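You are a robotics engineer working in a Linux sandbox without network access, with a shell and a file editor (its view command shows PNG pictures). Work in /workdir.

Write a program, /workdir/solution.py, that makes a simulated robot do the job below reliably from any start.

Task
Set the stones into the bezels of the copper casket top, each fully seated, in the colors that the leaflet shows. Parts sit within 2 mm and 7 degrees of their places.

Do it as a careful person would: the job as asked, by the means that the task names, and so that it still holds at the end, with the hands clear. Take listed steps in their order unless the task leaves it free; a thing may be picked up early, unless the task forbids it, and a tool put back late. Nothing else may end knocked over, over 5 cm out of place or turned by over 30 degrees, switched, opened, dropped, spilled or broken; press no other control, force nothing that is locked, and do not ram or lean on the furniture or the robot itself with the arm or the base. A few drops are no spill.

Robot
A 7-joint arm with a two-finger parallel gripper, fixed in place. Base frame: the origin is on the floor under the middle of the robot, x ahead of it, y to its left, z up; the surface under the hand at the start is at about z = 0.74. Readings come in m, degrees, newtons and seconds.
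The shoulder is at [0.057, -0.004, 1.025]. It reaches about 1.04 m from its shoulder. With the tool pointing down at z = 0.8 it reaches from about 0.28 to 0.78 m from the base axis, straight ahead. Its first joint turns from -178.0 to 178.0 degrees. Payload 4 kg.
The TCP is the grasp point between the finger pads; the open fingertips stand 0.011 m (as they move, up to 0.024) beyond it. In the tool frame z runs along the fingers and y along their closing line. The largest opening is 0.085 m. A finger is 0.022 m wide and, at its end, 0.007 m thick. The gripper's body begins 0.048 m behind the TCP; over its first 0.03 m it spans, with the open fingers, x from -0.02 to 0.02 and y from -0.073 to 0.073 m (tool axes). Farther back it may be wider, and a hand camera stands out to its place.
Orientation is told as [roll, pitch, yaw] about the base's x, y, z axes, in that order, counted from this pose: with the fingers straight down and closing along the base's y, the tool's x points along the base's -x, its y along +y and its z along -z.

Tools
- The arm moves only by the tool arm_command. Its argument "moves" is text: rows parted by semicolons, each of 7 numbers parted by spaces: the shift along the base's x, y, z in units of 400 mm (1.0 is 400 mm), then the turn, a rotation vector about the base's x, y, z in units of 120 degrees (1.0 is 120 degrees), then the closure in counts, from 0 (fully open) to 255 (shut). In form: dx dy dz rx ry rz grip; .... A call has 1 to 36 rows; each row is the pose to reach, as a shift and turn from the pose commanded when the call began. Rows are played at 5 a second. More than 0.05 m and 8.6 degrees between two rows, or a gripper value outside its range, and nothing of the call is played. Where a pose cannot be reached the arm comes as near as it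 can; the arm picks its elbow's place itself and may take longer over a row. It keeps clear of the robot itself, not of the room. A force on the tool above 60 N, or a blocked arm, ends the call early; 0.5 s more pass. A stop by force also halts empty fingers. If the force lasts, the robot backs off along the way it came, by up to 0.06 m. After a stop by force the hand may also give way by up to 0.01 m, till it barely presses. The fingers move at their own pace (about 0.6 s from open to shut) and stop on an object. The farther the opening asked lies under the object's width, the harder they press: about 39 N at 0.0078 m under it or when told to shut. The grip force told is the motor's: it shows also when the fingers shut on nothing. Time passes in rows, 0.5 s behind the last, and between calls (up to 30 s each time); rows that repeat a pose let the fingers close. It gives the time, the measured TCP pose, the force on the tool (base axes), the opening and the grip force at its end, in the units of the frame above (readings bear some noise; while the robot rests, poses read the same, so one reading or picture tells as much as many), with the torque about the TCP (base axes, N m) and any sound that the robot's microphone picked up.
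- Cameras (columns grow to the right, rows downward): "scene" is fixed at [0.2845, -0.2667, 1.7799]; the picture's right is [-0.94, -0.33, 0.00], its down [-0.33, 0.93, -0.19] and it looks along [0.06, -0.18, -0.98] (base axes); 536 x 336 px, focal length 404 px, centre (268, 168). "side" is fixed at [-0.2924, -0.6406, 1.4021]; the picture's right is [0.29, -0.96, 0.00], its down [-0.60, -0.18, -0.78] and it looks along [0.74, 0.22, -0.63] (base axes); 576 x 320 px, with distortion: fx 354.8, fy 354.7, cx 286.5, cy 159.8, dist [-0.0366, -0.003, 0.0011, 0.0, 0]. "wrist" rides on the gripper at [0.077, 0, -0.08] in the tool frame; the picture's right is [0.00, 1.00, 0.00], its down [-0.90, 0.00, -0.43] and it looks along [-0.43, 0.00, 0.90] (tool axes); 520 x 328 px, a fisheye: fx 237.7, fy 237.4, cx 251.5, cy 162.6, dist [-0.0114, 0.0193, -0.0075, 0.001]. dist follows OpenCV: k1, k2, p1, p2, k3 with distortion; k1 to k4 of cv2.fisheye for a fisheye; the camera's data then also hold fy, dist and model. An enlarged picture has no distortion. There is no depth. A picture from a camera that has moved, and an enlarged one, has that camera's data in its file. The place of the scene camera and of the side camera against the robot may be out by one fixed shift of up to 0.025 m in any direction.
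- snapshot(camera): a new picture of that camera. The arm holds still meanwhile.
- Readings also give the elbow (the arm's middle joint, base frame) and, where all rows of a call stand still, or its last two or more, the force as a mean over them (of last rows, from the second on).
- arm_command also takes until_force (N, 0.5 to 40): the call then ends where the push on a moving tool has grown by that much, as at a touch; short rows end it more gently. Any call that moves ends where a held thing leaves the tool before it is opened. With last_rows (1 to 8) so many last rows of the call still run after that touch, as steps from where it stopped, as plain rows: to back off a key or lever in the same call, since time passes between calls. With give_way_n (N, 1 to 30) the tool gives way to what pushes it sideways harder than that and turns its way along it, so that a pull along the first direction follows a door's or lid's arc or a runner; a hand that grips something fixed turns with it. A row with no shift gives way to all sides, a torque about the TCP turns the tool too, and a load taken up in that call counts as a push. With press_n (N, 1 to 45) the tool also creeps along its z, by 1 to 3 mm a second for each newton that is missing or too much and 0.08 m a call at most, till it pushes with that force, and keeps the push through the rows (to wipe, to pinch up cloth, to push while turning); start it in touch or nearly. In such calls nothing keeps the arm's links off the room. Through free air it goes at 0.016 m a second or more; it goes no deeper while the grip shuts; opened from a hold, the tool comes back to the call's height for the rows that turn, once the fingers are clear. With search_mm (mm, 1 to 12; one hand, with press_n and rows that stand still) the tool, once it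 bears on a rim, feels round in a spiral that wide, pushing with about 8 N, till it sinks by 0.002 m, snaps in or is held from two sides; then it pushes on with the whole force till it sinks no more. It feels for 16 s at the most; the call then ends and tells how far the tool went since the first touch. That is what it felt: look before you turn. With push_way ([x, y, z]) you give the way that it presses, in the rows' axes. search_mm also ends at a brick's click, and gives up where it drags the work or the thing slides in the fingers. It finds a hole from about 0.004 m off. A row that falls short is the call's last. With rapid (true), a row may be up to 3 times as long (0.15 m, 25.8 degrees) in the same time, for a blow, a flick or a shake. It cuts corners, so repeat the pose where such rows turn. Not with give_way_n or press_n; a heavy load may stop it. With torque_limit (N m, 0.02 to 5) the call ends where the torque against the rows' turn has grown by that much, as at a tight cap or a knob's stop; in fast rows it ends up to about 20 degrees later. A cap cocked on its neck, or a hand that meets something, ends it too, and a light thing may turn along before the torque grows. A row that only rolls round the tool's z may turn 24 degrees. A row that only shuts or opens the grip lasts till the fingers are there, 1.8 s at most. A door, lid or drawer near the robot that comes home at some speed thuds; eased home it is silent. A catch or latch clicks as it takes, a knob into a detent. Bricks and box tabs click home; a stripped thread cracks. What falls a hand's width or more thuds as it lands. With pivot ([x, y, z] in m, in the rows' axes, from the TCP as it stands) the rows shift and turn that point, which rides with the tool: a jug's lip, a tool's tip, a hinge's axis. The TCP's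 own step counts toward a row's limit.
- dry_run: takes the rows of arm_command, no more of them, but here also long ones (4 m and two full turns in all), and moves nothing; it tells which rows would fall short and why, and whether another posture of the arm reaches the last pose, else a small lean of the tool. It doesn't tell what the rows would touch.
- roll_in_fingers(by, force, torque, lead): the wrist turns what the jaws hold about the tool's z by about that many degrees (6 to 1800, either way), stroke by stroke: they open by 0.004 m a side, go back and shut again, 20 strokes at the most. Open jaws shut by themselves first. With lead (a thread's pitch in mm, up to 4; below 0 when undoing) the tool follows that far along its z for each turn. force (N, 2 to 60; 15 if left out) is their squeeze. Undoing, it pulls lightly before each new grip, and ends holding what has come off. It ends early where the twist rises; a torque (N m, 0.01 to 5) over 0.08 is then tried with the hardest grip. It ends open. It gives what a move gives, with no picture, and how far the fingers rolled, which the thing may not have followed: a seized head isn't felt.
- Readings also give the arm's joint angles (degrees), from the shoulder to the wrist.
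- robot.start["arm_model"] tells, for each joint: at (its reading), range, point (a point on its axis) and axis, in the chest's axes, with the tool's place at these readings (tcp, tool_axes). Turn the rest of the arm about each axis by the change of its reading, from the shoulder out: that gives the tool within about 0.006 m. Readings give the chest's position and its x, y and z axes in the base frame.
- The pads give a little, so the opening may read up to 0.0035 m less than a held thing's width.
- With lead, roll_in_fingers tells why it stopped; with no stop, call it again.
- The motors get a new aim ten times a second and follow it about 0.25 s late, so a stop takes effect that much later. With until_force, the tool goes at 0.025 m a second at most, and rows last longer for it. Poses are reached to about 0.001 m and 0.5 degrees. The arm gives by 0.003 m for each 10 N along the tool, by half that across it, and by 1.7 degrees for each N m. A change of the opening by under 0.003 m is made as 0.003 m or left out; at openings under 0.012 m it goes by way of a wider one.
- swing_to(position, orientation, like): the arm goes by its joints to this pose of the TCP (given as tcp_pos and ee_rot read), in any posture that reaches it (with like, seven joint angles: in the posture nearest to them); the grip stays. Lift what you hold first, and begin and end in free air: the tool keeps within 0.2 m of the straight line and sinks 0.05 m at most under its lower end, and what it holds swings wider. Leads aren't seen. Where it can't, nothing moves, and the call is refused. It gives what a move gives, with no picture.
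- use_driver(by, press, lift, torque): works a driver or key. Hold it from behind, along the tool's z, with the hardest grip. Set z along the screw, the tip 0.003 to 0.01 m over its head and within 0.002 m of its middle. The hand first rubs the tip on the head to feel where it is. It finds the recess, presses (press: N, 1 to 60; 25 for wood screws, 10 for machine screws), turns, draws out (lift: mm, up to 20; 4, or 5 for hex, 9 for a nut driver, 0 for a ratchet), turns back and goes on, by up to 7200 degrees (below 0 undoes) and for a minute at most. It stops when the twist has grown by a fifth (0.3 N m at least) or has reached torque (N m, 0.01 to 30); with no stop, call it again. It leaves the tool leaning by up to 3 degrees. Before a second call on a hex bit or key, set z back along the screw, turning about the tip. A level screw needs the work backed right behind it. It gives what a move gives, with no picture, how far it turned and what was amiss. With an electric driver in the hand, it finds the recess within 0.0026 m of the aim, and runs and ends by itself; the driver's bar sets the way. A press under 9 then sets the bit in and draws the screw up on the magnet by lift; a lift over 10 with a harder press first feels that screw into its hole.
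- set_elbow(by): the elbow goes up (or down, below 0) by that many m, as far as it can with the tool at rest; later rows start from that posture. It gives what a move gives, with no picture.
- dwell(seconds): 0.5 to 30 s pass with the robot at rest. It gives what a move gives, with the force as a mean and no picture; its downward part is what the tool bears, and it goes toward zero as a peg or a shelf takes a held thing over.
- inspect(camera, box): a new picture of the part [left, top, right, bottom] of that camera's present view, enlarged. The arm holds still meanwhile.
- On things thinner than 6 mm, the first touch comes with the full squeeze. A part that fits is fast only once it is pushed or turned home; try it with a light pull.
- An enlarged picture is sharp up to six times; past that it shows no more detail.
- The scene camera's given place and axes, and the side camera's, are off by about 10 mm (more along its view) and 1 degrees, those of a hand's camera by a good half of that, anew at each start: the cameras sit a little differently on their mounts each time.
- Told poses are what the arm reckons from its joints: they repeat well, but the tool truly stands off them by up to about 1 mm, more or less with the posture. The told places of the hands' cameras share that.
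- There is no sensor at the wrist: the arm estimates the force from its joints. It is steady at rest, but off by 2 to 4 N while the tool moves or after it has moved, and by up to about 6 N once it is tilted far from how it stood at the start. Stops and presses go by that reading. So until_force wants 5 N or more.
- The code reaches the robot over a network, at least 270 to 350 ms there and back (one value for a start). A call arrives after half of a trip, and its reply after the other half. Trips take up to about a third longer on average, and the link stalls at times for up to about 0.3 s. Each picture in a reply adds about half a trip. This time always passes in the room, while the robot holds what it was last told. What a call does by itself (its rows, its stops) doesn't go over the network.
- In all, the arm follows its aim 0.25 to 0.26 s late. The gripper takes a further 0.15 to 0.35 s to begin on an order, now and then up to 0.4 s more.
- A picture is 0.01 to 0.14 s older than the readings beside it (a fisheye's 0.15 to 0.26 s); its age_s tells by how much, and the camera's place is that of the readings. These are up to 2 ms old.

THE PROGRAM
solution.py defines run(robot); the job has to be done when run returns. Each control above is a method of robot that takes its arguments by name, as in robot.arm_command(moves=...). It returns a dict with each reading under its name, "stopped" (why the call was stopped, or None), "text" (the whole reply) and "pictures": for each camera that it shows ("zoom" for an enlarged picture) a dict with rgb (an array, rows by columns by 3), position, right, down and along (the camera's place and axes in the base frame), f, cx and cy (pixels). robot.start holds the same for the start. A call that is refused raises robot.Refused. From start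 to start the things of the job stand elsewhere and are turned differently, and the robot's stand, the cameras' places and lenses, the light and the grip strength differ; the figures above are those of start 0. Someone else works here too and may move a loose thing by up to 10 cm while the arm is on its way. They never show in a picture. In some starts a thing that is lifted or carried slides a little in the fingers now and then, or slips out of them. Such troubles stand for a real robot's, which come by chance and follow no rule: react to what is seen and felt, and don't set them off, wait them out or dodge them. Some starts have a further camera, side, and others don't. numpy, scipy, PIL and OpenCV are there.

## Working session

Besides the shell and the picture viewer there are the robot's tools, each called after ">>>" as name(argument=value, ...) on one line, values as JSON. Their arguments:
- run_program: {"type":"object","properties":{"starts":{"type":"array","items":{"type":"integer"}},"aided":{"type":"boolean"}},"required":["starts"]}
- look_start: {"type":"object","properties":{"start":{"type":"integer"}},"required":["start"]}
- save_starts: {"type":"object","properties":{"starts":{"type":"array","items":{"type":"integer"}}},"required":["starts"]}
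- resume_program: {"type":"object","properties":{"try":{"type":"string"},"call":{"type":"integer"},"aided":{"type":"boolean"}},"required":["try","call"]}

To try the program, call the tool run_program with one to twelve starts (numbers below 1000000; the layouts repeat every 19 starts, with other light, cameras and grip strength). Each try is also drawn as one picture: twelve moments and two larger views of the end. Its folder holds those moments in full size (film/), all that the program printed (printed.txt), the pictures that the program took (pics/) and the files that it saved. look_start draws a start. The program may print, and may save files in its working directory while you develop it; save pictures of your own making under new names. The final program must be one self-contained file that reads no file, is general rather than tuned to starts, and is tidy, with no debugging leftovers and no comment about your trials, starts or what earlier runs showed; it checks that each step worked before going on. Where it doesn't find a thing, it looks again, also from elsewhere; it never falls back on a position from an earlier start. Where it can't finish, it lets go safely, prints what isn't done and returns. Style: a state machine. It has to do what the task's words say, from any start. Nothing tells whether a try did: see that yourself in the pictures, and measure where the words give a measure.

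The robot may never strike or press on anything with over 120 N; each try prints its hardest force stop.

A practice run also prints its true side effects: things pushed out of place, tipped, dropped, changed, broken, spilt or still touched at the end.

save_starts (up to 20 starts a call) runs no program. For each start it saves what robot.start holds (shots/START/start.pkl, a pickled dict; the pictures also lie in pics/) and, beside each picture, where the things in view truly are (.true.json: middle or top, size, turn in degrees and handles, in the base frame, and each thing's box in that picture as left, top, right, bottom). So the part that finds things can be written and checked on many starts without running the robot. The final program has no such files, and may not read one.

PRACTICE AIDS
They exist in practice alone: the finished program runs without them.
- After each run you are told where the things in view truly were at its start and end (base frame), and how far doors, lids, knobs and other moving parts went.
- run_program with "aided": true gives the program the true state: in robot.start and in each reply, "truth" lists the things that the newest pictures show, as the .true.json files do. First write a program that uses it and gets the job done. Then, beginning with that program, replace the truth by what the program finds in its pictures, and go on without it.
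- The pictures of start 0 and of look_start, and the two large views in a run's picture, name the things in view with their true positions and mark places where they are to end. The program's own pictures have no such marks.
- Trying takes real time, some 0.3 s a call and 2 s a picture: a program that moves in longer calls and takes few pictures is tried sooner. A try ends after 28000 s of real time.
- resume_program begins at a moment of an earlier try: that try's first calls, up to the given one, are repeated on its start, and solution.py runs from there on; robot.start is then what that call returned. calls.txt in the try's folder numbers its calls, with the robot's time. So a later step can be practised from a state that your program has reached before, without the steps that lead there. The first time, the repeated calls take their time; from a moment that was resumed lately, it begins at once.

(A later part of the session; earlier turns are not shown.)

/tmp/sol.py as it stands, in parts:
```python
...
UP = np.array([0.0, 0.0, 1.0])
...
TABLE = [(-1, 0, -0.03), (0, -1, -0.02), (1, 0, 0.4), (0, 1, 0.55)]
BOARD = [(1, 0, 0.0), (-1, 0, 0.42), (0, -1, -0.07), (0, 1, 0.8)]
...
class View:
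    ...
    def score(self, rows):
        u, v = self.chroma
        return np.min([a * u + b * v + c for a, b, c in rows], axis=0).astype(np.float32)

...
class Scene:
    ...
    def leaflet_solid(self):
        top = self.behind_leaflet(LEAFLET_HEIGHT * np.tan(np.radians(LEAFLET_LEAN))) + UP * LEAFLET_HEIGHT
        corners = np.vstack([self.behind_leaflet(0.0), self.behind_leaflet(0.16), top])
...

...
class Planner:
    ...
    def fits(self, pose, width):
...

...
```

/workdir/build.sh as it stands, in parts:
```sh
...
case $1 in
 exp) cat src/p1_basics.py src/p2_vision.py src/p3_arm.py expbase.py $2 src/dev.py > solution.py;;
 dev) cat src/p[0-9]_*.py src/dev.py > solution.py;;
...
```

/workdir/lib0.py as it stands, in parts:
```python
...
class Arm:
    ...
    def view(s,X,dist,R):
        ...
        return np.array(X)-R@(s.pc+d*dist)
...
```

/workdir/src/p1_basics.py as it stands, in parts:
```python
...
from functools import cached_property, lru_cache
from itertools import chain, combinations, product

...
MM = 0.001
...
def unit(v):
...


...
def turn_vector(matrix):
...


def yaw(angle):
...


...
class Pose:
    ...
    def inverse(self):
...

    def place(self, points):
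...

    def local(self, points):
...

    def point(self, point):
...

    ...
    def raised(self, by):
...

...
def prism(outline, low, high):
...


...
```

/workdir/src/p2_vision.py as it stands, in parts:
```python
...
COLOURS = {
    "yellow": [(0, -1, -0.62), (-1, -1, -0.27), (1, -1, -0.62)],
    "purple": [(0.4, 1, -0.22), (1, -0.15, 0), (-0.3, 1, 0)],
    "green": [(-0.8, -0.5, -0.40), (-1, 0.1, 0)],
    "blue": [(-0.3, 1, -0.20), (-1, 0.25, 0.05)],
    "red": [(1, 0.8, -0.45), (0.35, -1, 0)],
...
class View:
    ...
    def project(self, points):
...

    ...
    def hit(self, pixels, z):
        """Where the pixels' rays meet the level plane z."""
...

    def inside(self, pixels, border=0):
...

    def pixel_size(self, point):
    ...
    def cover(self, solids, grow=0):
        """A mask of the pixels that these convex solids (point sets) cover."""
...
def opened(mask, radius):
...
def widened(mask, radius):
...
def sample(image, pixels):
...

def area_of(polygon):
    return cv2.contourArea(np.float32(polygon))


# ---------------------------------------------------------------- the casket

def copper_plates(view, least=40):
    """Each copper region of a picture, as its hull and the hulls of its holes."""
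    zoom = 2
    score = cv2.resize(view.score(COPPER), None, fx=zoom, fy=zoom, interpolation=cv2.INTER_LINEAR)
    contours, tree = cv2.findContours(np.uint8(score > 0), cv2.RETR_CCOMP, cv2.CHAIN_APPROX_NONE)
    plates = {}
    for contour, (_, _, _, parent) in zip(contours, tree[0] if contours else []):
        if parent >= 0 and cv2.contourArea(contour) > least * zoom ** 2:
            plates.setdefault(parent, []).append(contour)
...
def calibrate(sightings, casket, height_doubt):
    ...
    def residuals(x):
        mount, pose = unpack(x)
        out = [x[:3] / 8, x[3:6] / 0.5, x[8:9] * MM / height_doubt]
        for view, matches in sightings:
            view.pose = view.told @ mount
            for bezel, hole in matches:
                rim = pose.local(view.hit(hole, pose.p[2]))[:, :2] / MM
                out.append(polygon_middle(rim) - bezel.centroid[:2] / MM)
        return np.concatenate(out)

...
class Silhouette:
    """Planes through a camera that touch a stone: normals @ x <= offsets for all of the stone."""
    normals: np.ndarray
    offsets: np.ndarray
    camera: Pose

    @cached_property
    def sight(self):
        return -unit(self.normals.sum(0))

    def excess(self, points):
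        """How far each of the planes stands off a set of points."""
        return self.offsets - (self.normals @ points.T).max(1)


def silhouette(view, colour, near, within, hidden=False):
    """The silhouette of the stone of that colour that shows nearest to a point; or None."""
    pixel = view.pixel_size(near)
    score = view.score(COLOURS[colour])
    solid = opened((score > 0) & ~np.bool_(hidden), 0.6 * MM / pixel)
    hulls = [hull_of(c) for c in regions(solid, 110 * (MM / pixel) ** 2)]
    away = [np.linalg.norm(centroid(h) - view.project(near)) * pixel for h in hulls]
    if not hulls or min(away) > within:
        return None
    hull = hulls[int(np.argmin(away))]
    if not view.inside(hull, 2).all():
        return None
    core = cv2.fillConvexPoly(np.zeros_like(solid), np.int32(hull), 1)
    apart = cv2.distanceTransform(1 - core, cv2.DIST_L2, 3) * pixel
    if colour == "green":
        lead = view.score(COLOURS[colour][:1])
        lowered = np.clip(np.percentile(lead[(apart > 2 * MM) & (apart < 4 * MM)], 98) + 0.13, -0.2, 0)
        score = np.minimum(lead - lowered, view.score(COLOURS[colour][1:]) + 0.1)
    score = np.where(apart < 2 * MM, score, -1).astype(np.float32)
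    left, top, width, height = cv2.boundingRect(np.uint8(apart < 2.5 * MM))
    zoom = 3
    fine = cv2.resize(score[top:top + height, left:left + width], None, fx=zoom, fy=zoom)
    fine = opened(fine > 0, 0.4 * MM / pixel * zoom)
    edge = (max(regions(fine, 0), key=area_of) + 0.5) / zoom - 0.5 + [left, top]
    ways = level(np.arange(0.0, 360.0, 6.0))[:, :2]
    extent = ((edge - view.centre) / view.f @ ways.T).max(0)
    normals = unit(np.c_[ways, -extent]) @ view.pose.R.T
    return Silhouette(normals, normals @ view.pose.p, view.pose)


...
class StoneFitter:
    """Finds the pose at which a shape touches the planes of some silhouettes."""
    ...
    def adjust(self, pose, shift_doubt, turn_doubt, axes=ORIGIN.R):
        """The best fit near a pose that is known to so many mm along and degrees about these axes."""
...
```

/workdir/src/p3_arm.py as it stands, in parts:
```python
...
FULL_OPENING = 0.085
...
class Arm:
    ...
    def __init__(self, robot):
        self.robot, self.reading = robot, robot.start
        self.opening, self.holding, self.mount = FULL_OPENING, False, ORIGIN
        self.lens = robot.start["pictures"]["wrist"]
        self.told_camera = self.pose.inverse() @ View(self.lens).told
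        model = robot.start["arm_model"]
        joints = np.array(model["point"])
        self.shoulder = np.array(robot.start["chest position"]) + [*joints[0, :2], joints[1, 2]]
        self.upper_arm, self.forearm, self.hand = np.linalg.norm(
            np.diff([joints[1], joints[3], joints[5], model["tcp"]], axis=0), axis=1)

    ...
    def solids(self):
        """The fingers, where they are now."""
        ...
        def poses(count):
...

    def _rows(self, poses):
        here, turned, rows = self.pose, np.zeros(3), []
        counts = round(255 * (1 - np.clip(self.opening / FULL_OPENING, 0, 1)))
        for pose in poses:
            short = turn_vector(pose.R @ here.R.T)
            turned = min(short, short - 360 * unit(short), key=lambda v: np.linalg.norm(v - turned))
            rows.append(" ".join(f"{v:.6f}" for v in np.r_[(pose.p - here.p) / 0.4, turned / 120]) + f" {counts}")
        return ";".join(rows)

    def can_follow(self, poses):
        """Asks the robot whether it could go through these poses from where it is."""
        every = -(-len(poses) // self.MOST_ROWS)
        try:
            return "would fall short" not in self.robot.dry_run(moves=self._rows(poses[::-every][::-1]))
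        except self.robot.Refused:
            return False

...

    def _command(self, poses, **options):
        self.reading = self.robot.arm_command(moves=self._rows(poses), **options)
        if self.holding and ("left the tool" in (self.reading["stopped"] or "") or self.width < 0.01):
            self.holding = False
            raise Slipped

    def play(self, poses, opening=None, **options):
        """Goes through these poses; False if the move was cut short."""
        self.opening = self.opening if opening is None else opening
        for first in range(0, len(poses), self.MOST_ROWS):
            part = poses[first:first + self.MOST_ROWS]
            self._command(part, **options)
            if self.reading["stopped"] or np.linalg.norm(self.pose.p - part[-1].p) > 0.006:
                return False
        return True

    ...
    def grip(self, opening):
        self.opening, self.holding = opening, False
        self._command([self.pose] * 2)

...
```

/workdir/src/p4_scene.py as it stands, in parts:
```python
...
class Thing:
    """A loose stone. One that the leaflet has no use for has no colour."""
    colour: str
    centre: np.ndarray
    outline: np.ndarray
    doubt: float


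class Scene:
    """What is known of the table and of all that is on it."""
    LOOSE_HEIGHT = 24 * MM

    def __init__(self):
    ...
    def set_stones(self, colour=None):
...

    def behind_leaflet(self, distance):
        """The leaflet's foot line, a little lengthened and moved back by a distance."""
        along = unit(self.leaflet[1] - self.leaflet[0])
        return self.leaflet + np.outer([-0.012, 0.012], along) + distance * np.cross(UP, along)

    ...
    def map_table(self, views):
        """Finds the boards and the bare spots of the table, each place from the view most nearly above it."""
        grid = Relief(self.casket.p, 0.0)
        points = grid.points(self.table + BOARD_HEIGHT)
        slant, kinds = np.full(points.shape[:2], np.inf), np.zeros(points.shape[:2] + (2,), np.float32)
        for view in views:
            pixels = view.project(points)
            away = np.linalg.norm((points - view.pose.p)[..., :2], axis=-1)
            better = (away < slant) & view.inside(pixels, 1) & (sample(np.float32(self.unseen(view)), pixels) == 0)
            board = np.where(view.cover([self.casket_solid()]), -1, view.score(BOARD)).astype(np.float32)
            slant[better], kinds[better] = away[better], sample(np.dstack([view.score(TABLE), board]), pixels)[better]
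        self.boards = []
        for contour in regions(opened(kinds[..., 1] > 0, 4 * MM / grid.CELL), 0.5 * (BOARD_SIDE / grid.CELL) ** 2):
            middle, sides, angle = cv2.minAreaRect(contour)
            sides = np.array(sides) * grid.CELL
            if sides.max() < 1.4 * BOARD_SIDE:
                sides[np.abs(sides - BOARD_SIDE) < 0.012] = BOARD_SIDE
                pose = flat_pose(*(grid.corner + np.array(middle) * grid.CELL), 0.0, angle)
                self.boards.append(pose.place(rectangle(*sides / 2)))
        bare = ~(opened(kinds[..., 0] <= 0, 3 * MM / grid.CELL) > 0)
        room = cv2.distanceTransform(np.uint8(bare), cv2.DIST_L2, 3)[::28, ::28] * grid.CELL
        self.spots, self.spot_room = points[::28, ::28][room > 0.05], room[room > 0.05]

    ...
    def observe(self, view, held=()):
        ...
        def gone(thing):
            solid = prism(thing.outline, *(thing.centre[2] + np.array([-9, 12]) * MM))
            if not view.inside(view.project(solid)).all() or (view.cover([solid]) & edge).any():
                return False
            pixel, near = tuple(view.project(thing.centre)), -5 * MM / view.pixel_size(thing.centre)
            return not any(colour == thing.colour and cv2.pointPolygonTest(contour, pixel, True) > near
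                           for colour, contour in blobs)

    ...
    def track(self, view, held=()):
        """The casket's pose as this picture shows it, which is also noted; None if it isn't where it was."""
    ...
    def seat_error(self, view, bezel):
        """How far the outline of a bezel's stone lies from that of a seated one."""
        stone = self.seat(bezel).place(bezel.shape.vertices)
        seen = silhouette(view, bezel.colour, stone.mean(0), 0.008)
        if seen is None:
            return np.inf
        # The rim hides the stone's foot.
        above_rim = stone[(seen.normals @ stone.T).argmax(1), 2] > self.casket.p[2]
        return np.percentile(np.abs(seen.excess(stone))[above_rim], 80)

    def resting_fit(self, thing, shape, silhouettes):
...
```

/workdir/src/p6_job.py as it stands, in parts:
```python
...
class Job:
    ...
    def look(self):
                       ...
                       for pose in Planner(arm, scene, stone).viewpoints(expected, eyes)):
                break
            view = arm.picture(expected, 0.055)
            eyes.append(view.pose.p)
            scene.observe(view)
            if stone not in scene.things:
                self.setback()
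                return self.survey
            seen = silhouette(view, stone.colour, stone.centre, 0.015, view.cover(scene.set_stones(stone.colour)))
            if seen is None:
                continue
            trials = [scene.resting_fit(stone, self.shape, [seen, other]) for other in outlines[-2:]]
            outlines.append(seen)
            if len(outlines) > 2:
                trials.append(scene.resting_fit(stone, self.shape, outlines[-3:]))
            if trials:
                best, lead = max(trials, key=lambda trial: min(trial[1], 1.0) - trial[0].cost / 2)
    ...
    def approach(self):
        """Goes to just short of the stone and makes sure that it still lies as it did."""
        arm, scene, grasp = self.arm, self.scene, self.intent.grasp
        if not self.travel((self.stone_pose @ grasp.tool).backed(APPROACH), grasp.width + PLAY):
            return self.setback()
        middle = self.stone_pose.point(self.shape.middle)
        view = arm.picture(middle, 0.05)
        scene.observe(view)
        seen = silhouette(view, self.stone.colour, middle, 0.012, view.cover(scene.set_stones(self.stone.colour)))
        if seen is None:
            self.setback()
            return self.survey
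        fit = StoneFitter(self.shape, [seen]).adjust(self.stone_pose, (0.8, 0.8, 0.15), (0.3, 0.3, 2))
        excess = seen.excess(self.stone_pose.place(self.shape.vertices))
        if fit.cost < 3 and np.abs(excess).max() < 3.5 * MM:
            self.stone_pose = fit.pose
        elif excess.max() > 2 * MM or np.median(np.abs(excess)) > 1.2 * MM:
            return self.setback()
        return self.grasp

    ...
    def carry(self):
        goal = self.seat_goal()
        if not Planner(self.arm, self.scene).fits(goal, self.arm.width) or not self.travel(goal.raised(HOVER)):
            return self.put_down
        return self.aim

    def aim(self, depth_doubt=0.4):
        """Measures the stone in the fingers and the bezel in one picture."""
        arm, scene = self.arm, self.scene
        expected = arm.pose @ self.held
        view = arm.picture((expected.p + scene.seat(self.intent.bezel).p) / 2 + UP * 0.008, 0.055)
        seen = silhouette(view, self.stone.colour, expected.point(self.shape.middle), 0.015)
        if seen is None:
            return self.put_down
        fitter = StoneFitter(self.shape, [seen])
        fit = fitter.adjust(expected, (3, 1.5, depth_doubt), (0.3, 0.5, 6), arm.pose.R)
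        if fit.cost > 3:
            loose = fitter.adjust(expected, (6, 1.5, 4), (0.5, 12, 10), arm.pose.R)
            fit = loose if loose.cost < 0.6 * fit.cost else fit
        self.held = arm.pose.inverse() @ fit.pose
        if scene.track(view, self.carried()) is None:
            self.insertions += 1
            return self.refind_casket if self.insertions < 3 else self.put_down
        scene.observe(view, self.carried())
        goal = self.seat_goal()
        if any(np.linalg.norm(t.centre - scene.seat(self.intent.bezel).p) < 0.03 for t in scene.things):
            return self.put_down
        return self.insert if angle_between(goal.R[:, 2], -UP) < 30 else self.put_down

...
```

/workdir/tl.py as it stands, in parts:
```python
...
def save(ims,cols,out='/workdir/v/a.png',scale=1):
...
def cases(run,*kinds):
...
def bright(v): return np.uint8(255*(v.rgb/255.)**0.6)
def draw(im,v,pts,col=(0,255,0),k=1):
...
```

View /workdir/v/a.png

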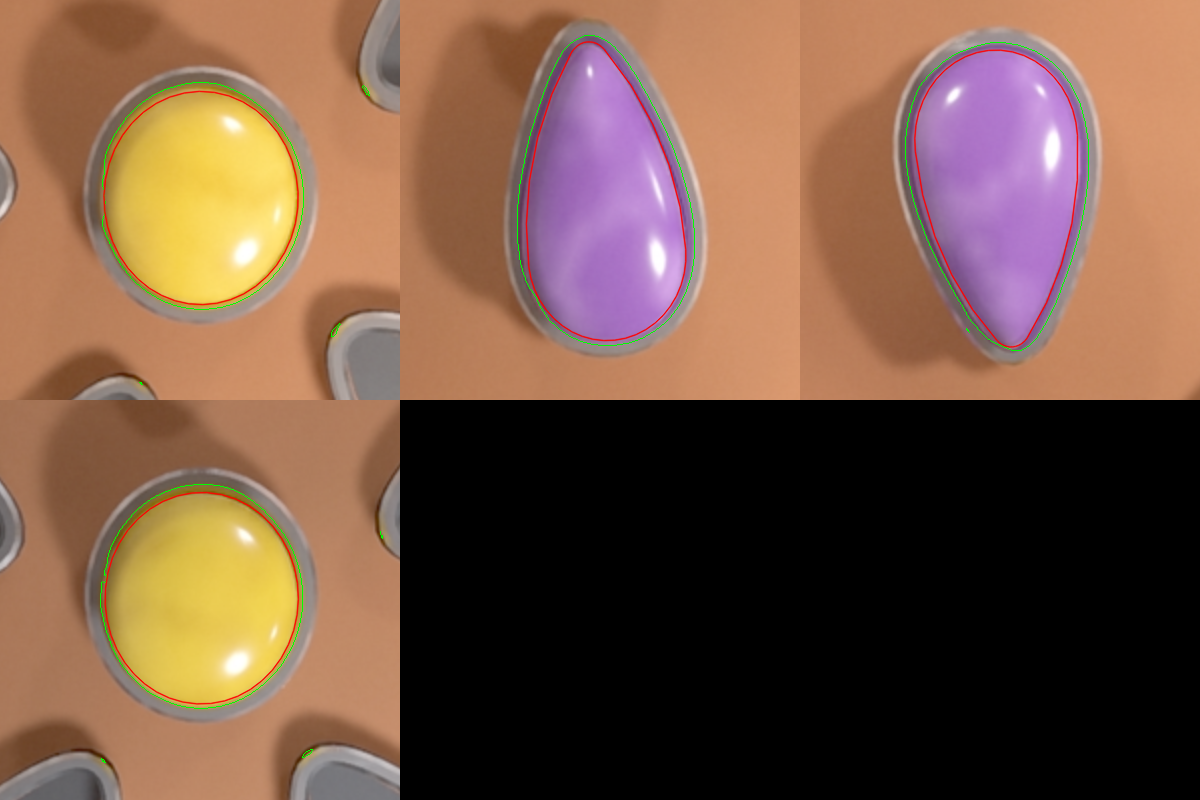

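```bash
cd /workdir; sed -n 512,526p runs/008_start7/log.txt | cut -c1-220; grep -c "look>survey" runs/008_start13/log.txt; grep "survey>" runs/008_start13/log.txt | cut -c1-80 | tail -5;  grep "survey>" runs/008_start7/log.txt | cut -c1-80 | tail -5
cat > t5.py <<'E'
exec(open('tl.py').read())
ims=[]
CS=list(cases('008_start7','survey','look'))
sc=[j for c,j,v in CS if c['kind']=='look'][0].scene
for c,j,v in CS[:5]:
    a=v.rgb.copy()
    for b in sc.boards: draw(a,v,b+UP*.749,(255,0,0))
    for t in sc.things: draw(a,v,t.outline,(0,255,0))
    draw(a,v,sc.leaflet_solid(),(0,0,255))
    ims.append(a)
save(ims,3,scale=0.9)
print([b.round(3).tolist() for b in sc.boards])
print([(t['name'],t['centre'],t['yaw'],t['size']) for t in CS[0][0]['truth'] if 'board' in t['name']])
E
python3 t5.py
```

```text
1535 2623 approach>grasp tilt 178 yaw 48.6 [ 371.8 -292.7  747.4] T[pur d[ 0.8 -0.7 -0.6] yaw 47 tilt 0] adj1.61
1537 2629 grasp>put_down w 33.9 f 20 
1540 2642 put_down>choose  
1547 2642 choose>look purple [ 337. -535.  748.] r0.60 setbacks 0 
1547 2648 look>plan tilt 90 yaw 120.3 [ 335.5 -539.8  749.3] T[pur d[-1.5 -0.8  0.3] yaw 121 tilt 90] fit(0.69,0.65)
1552 2648 plan>approach c15.5 w34 firm 1 pick -60/79 -> PUT 26/27 tilt 16 drop 1.2 
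1553 2654 approach>grasp tilt 91 yaw 120.6 [ 335.3 -539.3  749.3] T[pur d[-1.7 -0.3  0.3] yaw 121 tilt 90] adj0.31
   STOP stopped in row 2: the held thing left the tool; the commanded pose is now the measured one []
1556 2663 grasp>choose w 42.7 f 0 
1561 2663 choose>look purple [ 336. -539.  748.] r0.61 setbacks 1 
1561 2666 look>survey  
1564 2682 survey>choose --bbggggprr boards 2 spots 208 
1574 2682 choose>look purple [ 363. -538.  748.] r0.62 setbacks 0 
1574 2692 look>plan tilt 90 yaw 155.9 [ 364.6 -538.4  749.1] T[pur d[-0.4 -0.4  0.1] yaw 156 tilt 90] fit(0.34,0.87)
1578 2692 plan>approach c16.2 w33 firm 1 pick 15/-53 -> PUT -60/8 tilt 15 drop 2.2 
31
1562 2678 survey>choose --bbggggpppprr boards 2 spots 162 
1622 2781 survey>choose --bbggggpppprr boards 2 spots 160 
1682 2892 survey>choose --bbggggpppprr boards 2 spots 165 
1716 2952 survey>choose --bbggggpppprr boards 2 spots 163 
1755 3019 survey>choose --bbggggpppprr boards 2 spots 163 
188 331 survey>choose --bbggggppprr boards 2 spots 217 
529 912 survey>choose ---bbggggprr boards 2 spots 214 
1225 2105 survey>choose --bbggggprr boards 2 spots 208 
1564 2682 survey>choose --bbggggprr boards 2 spots 208 
1820 3122 survey>choose --bbggggprr boards 2 spots 234 
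[[[0.511, 0.256, 0.0], [0.509, 0.023, 0.0], [0.722, 0.021, 0.0], [0.724, 0.254, 0.0]], [[0.509, -0.304, 0.0], [0.509, -0.516, 0.0], [0.722, -0.516, 0.0], [0.722, -0.304, 0.0]]]
[]
```

View /workdir/v/a.png

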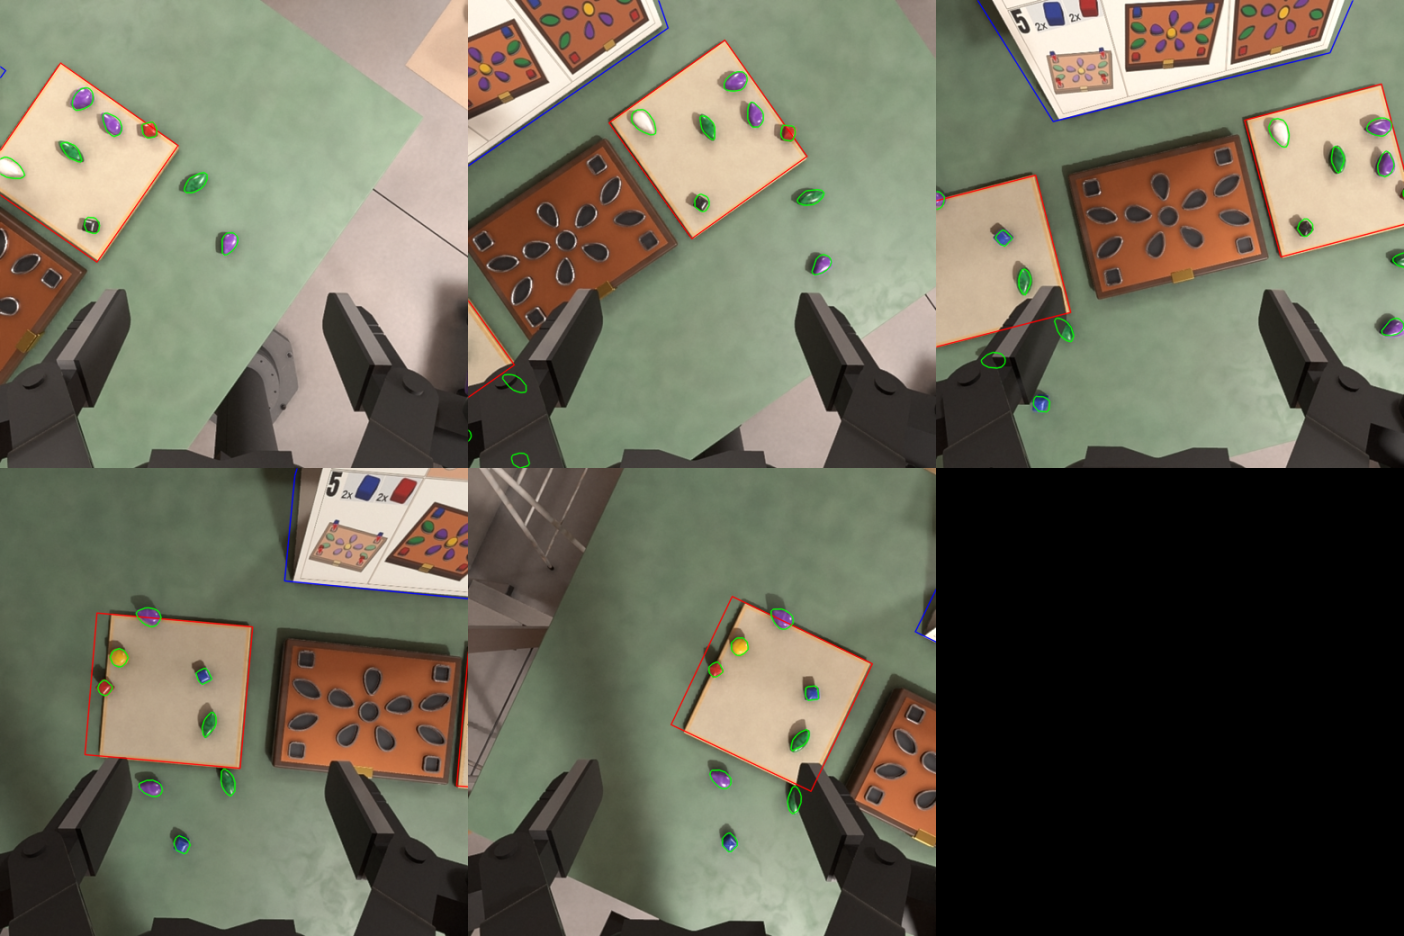

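```bash
cd /workdir; cat > t5.py <<'E'
exec(open('tl.py').read())
ims=[]
CS=list(cases('008_start7','survey'))
for c,j,v in CS[3:5]:
    a=v.rgb.copy(); m=v.score(BOARD)>0; b=a.copy(); b[m]=(255,0,255); t=a.copy(); t[v.score(TABLE)>0]=(0,255,255); ims+=[a,b,t]
save(ims,3,scale=0.8)
E
python3 t5.py
```

```text
(no output)
```

View /workdir/v/a.png

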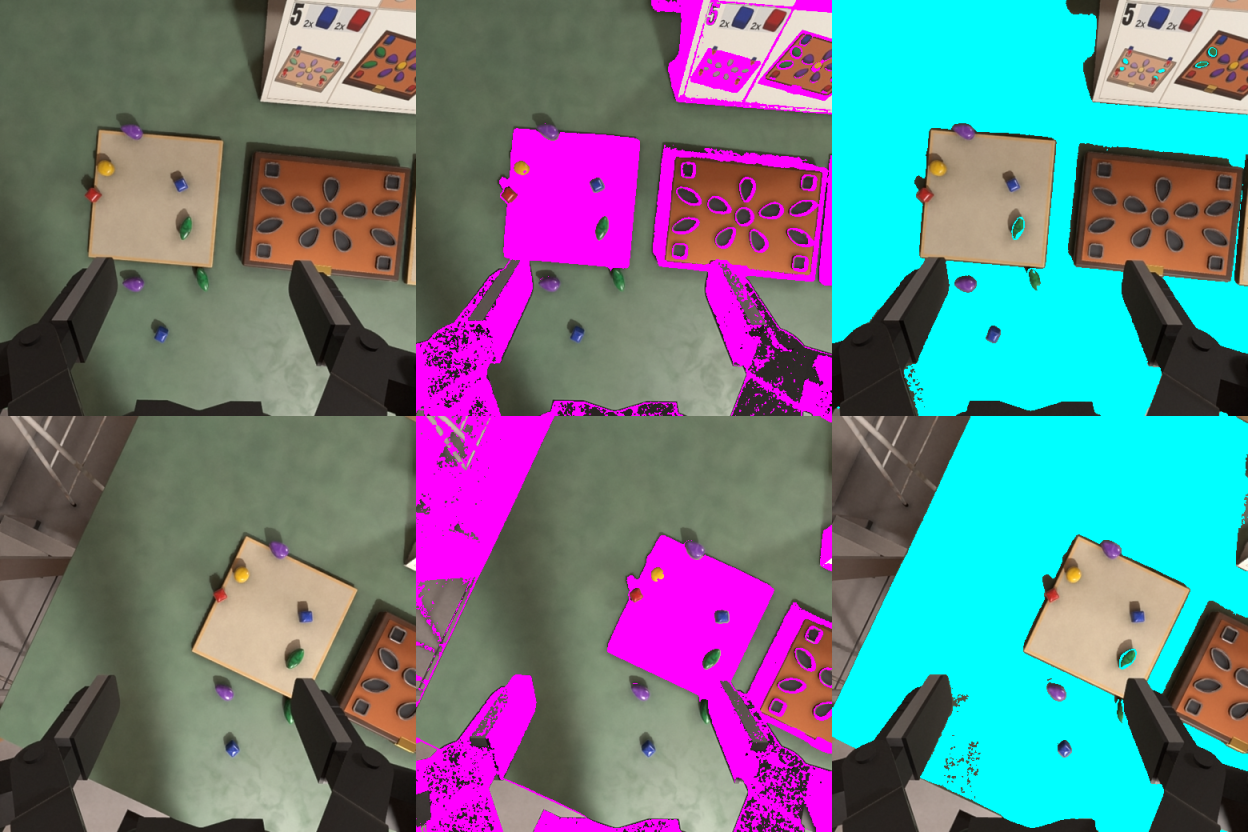

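```bash
cd /workdir; python3 - <<'E'
import re
def sub(f,a,b,n=1):
    s=open(f).read(); assert s.count(a)>=1,(f,a); assert n!=1 or s.count(a)==1,(f,a,s.count(a)); open(f,'w').write(s.replace(a,b))
V='src/p2_vision.py'
sub(V,'''def area_of(polygon):
    return cv2.contourArea(np.float32(polygon))
''','''def area_of(polygon):
    return cv2.contourArea(np.float32(polygon))


def fit_rectangle(contour):
    """The middle, the sides and the heading of the rectangle that most of a contour follows."""
    def misses(x):
        return (np.abs((contour - x[:2]) @ yaw(x[4])[:2, :2]) - x[2:4] / 2).max(1)

    x = np.hstack(cv2.minAreaRect(contour))
    for loss in ("soft_l1", "cauchy"):
        x = least_squares(misses, x, loss=loss).x
    return x[:2], x[2:4], x[4]
''')
sub(V,'''                rim = pose.local(view.hit(hole, pose.p[2]))[:, :2] / MM
''','''                # A hole takes in some of the rim's wall, so it seems to lie a little under the rim's top.
                rim = pose.local(view.hit(hole, pose.p[2] - 1.0 * MM))[:, :2] / MM
''')
sub(V,'''    camera: Pose

    @cached_property
    def sight(self):
        return -unit(self.normals.sum(0))
''','''    sight: np.ndarray
''')
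sub(V,'''def silhouette(view, colour, near, within, hidden=False):
    """The silhouette of the stone of that colour that shows nearest to a point; or None."""
    pixel = view.pixel_size(near)
    score = view.score(COLOURS[colour])
    solid = opened((score > 0) & ~np.bool_(hidden), 0.6 * MM / pixel)
''','''def silhouette(view, colour, near, within, alike=()):
    """The silhouette of the stone of that colour that shows nearest to a point; or None.
    It leaves out the edges at solids of the same colour, and at the fingers, which mirror the stone."""
    pixel = view.pixel_size(near)
    hidden = widened(view.hand | view.cover(alike), 0.8 * MM / pixel)
    score = view.score(COLOURS[colour])
    solid = opened((score > 0) & ~hidden, 0.6 * MM / pixel)
''')
sub(V,'''    score = np.where(apart < 2 * MM, score, -1).astype(np.float32)''','''    score = np.where((apart < 2 * MM) & ~hidden, score, -1).astype(np.float32)''')
sub(V,'''    extent = ((edge - view.centre) / view.f @ ways.T).max(0)
    normals = unit(np.c_[ways, -extent]) @ view.pose.R.T
    return Silhouette(normals, normals @ view.pose.p, view.pose)
''','''    extents = (edge - view.centre) / view.f @ ways.T
    free = sample(np.float32(widened(hidden, 2)), edge[extents.argmax(0)]) == 0
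    normals = unit(np.c_[ways, -extents.max(0)][free]) @ view.pose.R.T
    return Silhouette(normals, normals @ view.pose.p, unit(near - view.pose.p)) if free.sum() >= 10 else None
''')

S='src/p4_scene.py'
sub(S,'''            middle, sides, angle = cv2.minAreaRect(contour)
            sides = np.array(sides) * grid.CELL
''','''            middle, sides, angle = fit_rectangle(contour)
            sides = sides * grid.CELL
''')
sub(S,"grid.corner + np.array(middle) * grid.CELL","grid.corner + middle * grid.CELL")
sub(S,'''    doubt: float

''','''    doubt: float

    @property
    def solid(self):
        return prism(self.outline, self.centre[2] - 9 * MM, self.centre[2] + 12 * MM)

''')
sub(S,'''            solid = prism(thing.outline, *(thing.centre[2] + np.array([-9, 12]) * MM))
            if not view.inside(view.project(solid)).all() or (view.cover([solid]) & edge).any():''','''            if not view.inside(view.project(thing.solid)).all() or (view.cover([thing.solid]) & edge).any():''')
sub(S,'''    def behind_leaflet(self''','''    def look_alikes(self, stone):
        """The other stones of a stone's colour, as solids."""
        return self.set_stones(stone.colour) + [t.solid for t in self.things if t.colour == stone.colour and t is not stone]

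    def behind_leaflet(self''')
sub(S,'''        seen = silhouette(view, bezel.colour, stone.mean(0), 0.008)
        if seen is None:
            return np.inf
        # The rim hides the stone's foot.
        above_rim = stone[(seen.normals @ stone.T).argmax(1), 2] > self.casket.p[2]
        return np.percentile(np.abs(seen.excess(stone))[above_rim], 80)
''','''        others = [solid for solid in self.set_stones(bezel.colour) if not np.allclose(solid[0], stone[0])]
        seen = silhouette(view, bezel.colour, stone.mean(0), 0.008, others)
        if seen is None:
            return np.inf
        # The rim hides the stone's foot, and mirrors its colour.
        least = np.c_[stone[:, :2], np.maximum(stone[:, 2], self.casket.p[2] + MM)]
        most = np.vstack([least, self.casket.place(bezel.rim[0])])
        return np.percentile(np.maximum(-seen.excess(least), seen.excess(most)), 90)
''')

A='src/p3_arm.py'
sub(A,'''        self.lens = robot.start''','''        self.commanded = self.pose
        self.lens = robot.start''')
sub(A,'''    def _rows(self, poses):
        here, turned, rows = self.pose, np.zeros(3), []
        counts = round(255 * (1 - np.clip(self.opening / FULL_OPENING, 0, 1)))
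        for pose in poses:
''','''    def _rows(self, poses, openings):
        """Rows count from the commanded pose. Unless the arm presses, the measured one is the better guide."""
        pressing = np.linalg.norm(self.commanded.p - self.pose.p) > 2.5 * MM
        here, turned, rows = self.commanded if pressing else self.pose, np.zeros(3), []
        for pose, opening in zip(poses, openings):
            counts = round(255 * (1 - np.clip(opening / FULL_OPENING, 0, 1)))
''')
sub(A,'''            return "would fall short" not in self.robot.dry_run(moves=self._rows(poses[::-every][::-1]))''','''            rows = self._rows(poses[::-every][::-1], repeat(self.opening))
            return "would fall short" not in self.robot.dry_run(moves=rows)''')
sub(A,'''    def _command(self, poses, **options):
        self.reading = self.robot.arm_command(moves=self._rows(poses), **options)
''','''    def _command(self, poses, openings, **options):
        self.reading = self.robot.arm_command(moves=self._rows(poses, openings), **options)
        far_off = np.linalg.norm(poses[-1].p - self.pose.p) > 0.012
        self.commanded = self.pose if self.reading["stopped"] or far_off else poses[-1]
''')
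sub(A,'''        """Goes through these poses; False if the move was cut short."""
        self.opening = self.opening if opening is None else opening
        for first in range(0, len(poses), self.MOST_ROWS):
            part = poses[first:first + self.MOST_ROWS]
            self._command(part, **options)
''','''        """Goes through these poses, changing the opening once under way; False if the move was cut short."""
        waiting = [self.opening] * min(3, len(poses) - 1)
        self.opening = self.opening if opening is None else opening
        openings = waiting + [self.opening] * len(poses)
        for first in range(0, len(poses), self.MOST_ROWS):
            part = poses[first:first + self.MOST_ROWS]
            self._command(part, openings[first:], **options)
''')
sub(A,'''        self._command([self.pose] * 2)''','''        self._command([self.pose] * 2, repeat(opening))''')
sub('src/p1_basics.py','chain, combinations, product','chain, combinations, product, repeat')

J='src/p6_job.py'
sub(J,"0.015, view.cover(scene.set_stones(stone.colour)))","0.015, scene.look_alikes(stone))")
sub(J,"0.012, view.cover(scene.set_stones(self.stone.colour)))","0.012, scene.look_alikes(self.stone))")
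sub(J,"expected.point(self.shape.middle), 0.015)","expected.point(self.shape.middle), 0.015, scene.look_alikes(self.stone))")
sub(J,".fits(goal, self.arm.width)",".fits(goal.raised(1.5 * MM), self.arm.width)")
E
cat > t5.py <<'E'
exec(open('tl.py').read())
ims=[]
for run in ('008_start7','008_start13'):
  for c,j,v in cases(run,'aim'):
    a=j.arm; ex=a.pose@j.held
    if np.abs(j.held.p[2]-0.03)>0.008: continue
    s=silhouette(v,j.stone.colour,ex.point(j.shape.middle),0.015,j.scene.look_alikes(j.stone))
    if s is None: print(c['n'],None); continue
    f=StoneFitter(j.shape,[s]); out=[]
    for sd,td in (((3,1.5,.4),(.3,.5,6)),((3,1.5,3),(.3,.5,6)),((6,1.5,4),(.5,12,10))):
        r=f.adjust(ex,sd,td,a.pose.R); h=a.pose.inverse()@r.pose
        out.append('%.2f %s %s'%(r.cost,((h.point(j.shape.middle)-j.held.point(j.shape.middle))*1000).round(1),turn_vector(h.R@j.held.R.T).round(1)))
        if len(out)==1:
            im=cv2.resize(bright(v),None,fx=2,fy=2); draw(im,v,r.pose.place(j.shape.vertices),(0,255,0),2)
            for so in a.solids(): draw(im,v,so,(255,0,0),2)
            x,y=(v.project(ex.point(j.shape.middle))*2).astype(int); ims.append(im[y-200:y+200,x-150:x+150])
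    print(c['n'],len(s.normals),(j.held.p*1000).round(1),*out,sep=' | ')
save(ims[:4]+ims[-14:-10],4)
for run in ('008_start7','008_start13'):
  for c,j,v in cases(run,'release'):
    j.scene.track(v); print('se %.2f'%(j.scene.seat_error(v,j.scene.bezels[c['bezel']])*1000))
E
python3 t5.py
```

```text
73 | 43 | [ 8.  -0.4 30.1] | 0.92 [-0.2  1.8 -0.5] [-0.1 -0.   2.4] | 0.88 [ 0.1  1.8 -1. ] [-0.  -0.   2.5] | 0.88 [ 0.   1.8 -1. ] [-0.1 -0.1 -3.4]
90 | 37 | [ 6.5 -0.1 30.1] | 0.68 [ 1.4  0.2 -1. ] [-0.  -0.5 -0.9] | 0.47 [ 1.8  0.3 -2.3] [-0.   0.1 -1.1] | 0.44 [ 2.2  0.3 -2.9] [-0.   1.6 -1.2]
119 | 32 | [ 6.3  0.5 30.1] | 0.49 [ 0.3 -0.5 -1.1] [-0.  -0.8  0.1] | 0.30 [ 0.8 -0.5 -2.3] [-0.  -0.1  0.3] | 0.29 [-0.3 -0.3 -0.1] [-0.1 -7.  -1.1]
182 | 38 | [-5.9 -0.2 30.3] | 0.29 [ 0.4  0.  -0.5] [ 0.  -0.3  0.4] | 0.24 [ 0.7  0.  -1.1] [-0.   0.1  0.4] | 0.23 [ 1.   0.1 -1.6] [-0.   1.1  0.4]
227 | 39 | [-5.8  0.2 30.1] | 0.39 [ 0.4 -0.1 -0.7] [ 0.  -0.5 -1.3] | 0.31 [ 0.8 -0.1 -1.6] [ 0.   0.  -1.2] | 0.30 [ 1.  -0.1 -1.8] [ 0.1  0.4 -1.2]
245 | 34 | [ 5.4  0.7 32.5] | 0.49 [ 0.4 -0.4 -0.6] [-0.1 -0.2  0.4] | 0.43 [ 0.6 -0.4 -1.1] [-0.1 -0.1  0.5] | 0.38 [ 0.6 -0.2 -0. ] [-0.2 -8.9 -0.4]
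271 | 32 | [ 6.5 -0.  30.3] | 0.32 [ 0.  -0.3 -0.6] [-0.  -0.4 -0.9] | 0.25 [ 0.3 -0.3 -1.3] [-0.  -0.  -0.8] | 0.25 [-0.3 -0.2  0. ] [-0.1 -3.8 -1.5]
331 | 31 | [ 6.2 -0.5 30.7] | 0.32 [ 0.7  0.3 -0.4] [-0.  -0.3 -1. ] | 0.29 [ 0.9  0.3 -0.9] [-0.  -0.1 -1. ] | 0.29 [0.  0.5 0.8] [-0.1 -5.  -2.1]
357 | 30 | [ 5.3  0.2 31. ] | 0.28 [-0.2 -0.3 -0.6] [-0.  -0.4 -0.3] | 0.21 [ 0.1 -0.2 -1.3] [-0.  -0.  -0.4] | 0.21 [-0.3 -0.2 -0.6] [-0.  -2.1 -0.5]
377 | 35 | [ 6.5 -0.1 30.7] | 0.48 [ 0.9  0.2 -0.7] [-0.  -0.4 -1.4] | 0.41 [ 1.2  0.2 -1.4] [-0.   0.  -1.4] | 0.42 [ 0.9  0.3 -0.8] [-0.1 -1.7 -1.8]
445 | 33 | [ 6.7 -0.5 31. ] | 0.43 [ 0.9  0.5 -0.7] [-0.  -0.4 -1. ] | 0.34 [ 1.2  0.5 -1.5] [-0.  -0.  -0.9] | 0.32 [ 0.7  0.6 -0.5] [-0.1 -3.2 -1.7]
467 | 31 | [ 6.  -0.4 30.9] | 0.41 [ 0.3  0.4 -0.6] [-0.  -0.4 -1.8] | 0.34 [ 0.6  0.4 -1.3] [-0.  -0.1 -1.7] | 0.30 [-0.3  0.7  0.7] [-0.1 -7.  -3.2]
44 | 37 | [ 0.7  0.3 30.3] | 0.60 [ 0.   0.6 -0.5] [-0.  -0.  -0.8] | 0.55 [ 0.3  0.6 -1.1] [-0.  0. -1.] | 0.55 [ 0.3  0.6 -1.2] [-0.   0.4 -3.2]
63 | 37 | [ 6.2 -0.2 29.8] | 0.71 [-0.2 -0.2 -1. ] [-0.  -0.3 -0. ] | 0.54 [ 0.1 -0.2 -2. ] [-0.   0.2 -0. ] | 0.46 [ 0.6 -0.2 -3.1] [-0.1  3.2  0.2]
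88 | 38 | [-5.8  0.2 30.6] | 0.33 [ 0.2 -0.2 -0.9] [ 0.  -0.4 -0.3] | 0.21 [ 0.6 -0.2 -1.8] [ 0.   0.1 -0.3] | 0.19 [ 0.9 -0.2 -2.3] [ 0.   1.2 -0.2]
124 | 43 | [-13.6  -0.2  30.3] | 0.24 [ 0.7 -0.2 -0.4] [-0.1  0.2  0. ] | 0.22 [ 0.8 -0.2 -0.7] [-0.1  0.3  0. ] | 0.13 [ 1.  -0.2 -1.4] [-0.   4.8 -0. ]
145 | 39 | [-6.1 -0.5 29.9] | 0.28 [-0.   0.4 -0.5] [-0.  -0.2  0.8] | 0.23 [ 0.2  0.4 -1.1] [-0.   0.1  0.8] | 0.22 [ 0.4  0.4 -1.5] [-0.   1.1  0.8]
167 | 41 | [-6.  -0.  29.8] | 0.37 [ 0.9  0.5 -0.8] [-0.  -0.5  0.9] | 0.29 [ 1.2  0.5 -1.5] [-0.  -0.   0.9] | 0.29 [ 1.2  0.5 -1.5] [-0.1 -0.2  0.9]
201 | 37 | [ 5.7 -0.1 29.8] | 0.68 [ 0.6  0.4 -1.1] [-0.  -0.4  0.3] | 0.50 [ 0.9  0.4 -2.1] [-0.   0.1  0.3] | 0.45 [ 1.3  0.4 -3. ] [-0.1  2.4  0.2]
211 | 26 | [16.2 -1.  23.3] | 2.62 [-9.9 -0.2 -0.1] [-0.   0.3  9.2] | 2.42 [-23.5   1.8  27.2] [0.1 1.9 0.3] | 0.89 [-16.2   0.8  15.7] [-0.  13.3  6.5]
231 | 36 | [-6.1 -0.1 30. ] | 0.38 [-0.1 -0.2 -1. ] [ 0.  -0.4  0.1] | 0.23 [ 0.3 -0.2 -1.9] [0.  0.1 0.1] | 0.19 [ 0.9 -0.2 -2.9] [0.  2.1 0. ]
284 | 37 | [-6.3  0.6 30.3] | 0.32 [ 0.3  0.1 -0.7] [-0.  -0.3  0.9] | 0.25 [ 0.6  0.1 -1.4] [-0.   0.1  1. ] | 0.22 [ 1.1  0.1 -2.2] [-0.1  1.8  1. ]
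318 | 39 | [-5.9 -0.7 30.6] | 0.33 [ 0.4 -0.4 -0.5] [ 0.  -0.2  0.8] | 0.29 [ 0.6 -0.4 -1. ] [0.  0.1 0.8] | 0.28 [ 0.8 -0.4 -1.4] [0.  1.  0.9]
393 | 35 | [-6.4  0.8 30.6] | 0.31 [ 0.6 -0.9 -0.9] [-0.  -0.4  0.1] | 0.17 [ 1.  -0.9 -1.8] [-0.   0.1  0.2] | 0.12 [ 1.6 -0.9 -2.8] [-0.1  2.2  0.2]
441 | 36 | [-6.7 -0.3 30.3] | 0.31 [ 1.1 -0.2 -0.7] [ 0.  -0.3  0.1] | 0.23 [ 1.4 -0.2 -1.4] [0.  0.1 0.1] | 0.18 [ 2.  -0.2 -2.4] [0.  2.3 0.1]
se -0.53
se -0.62
se -0.54
se -0.51
```

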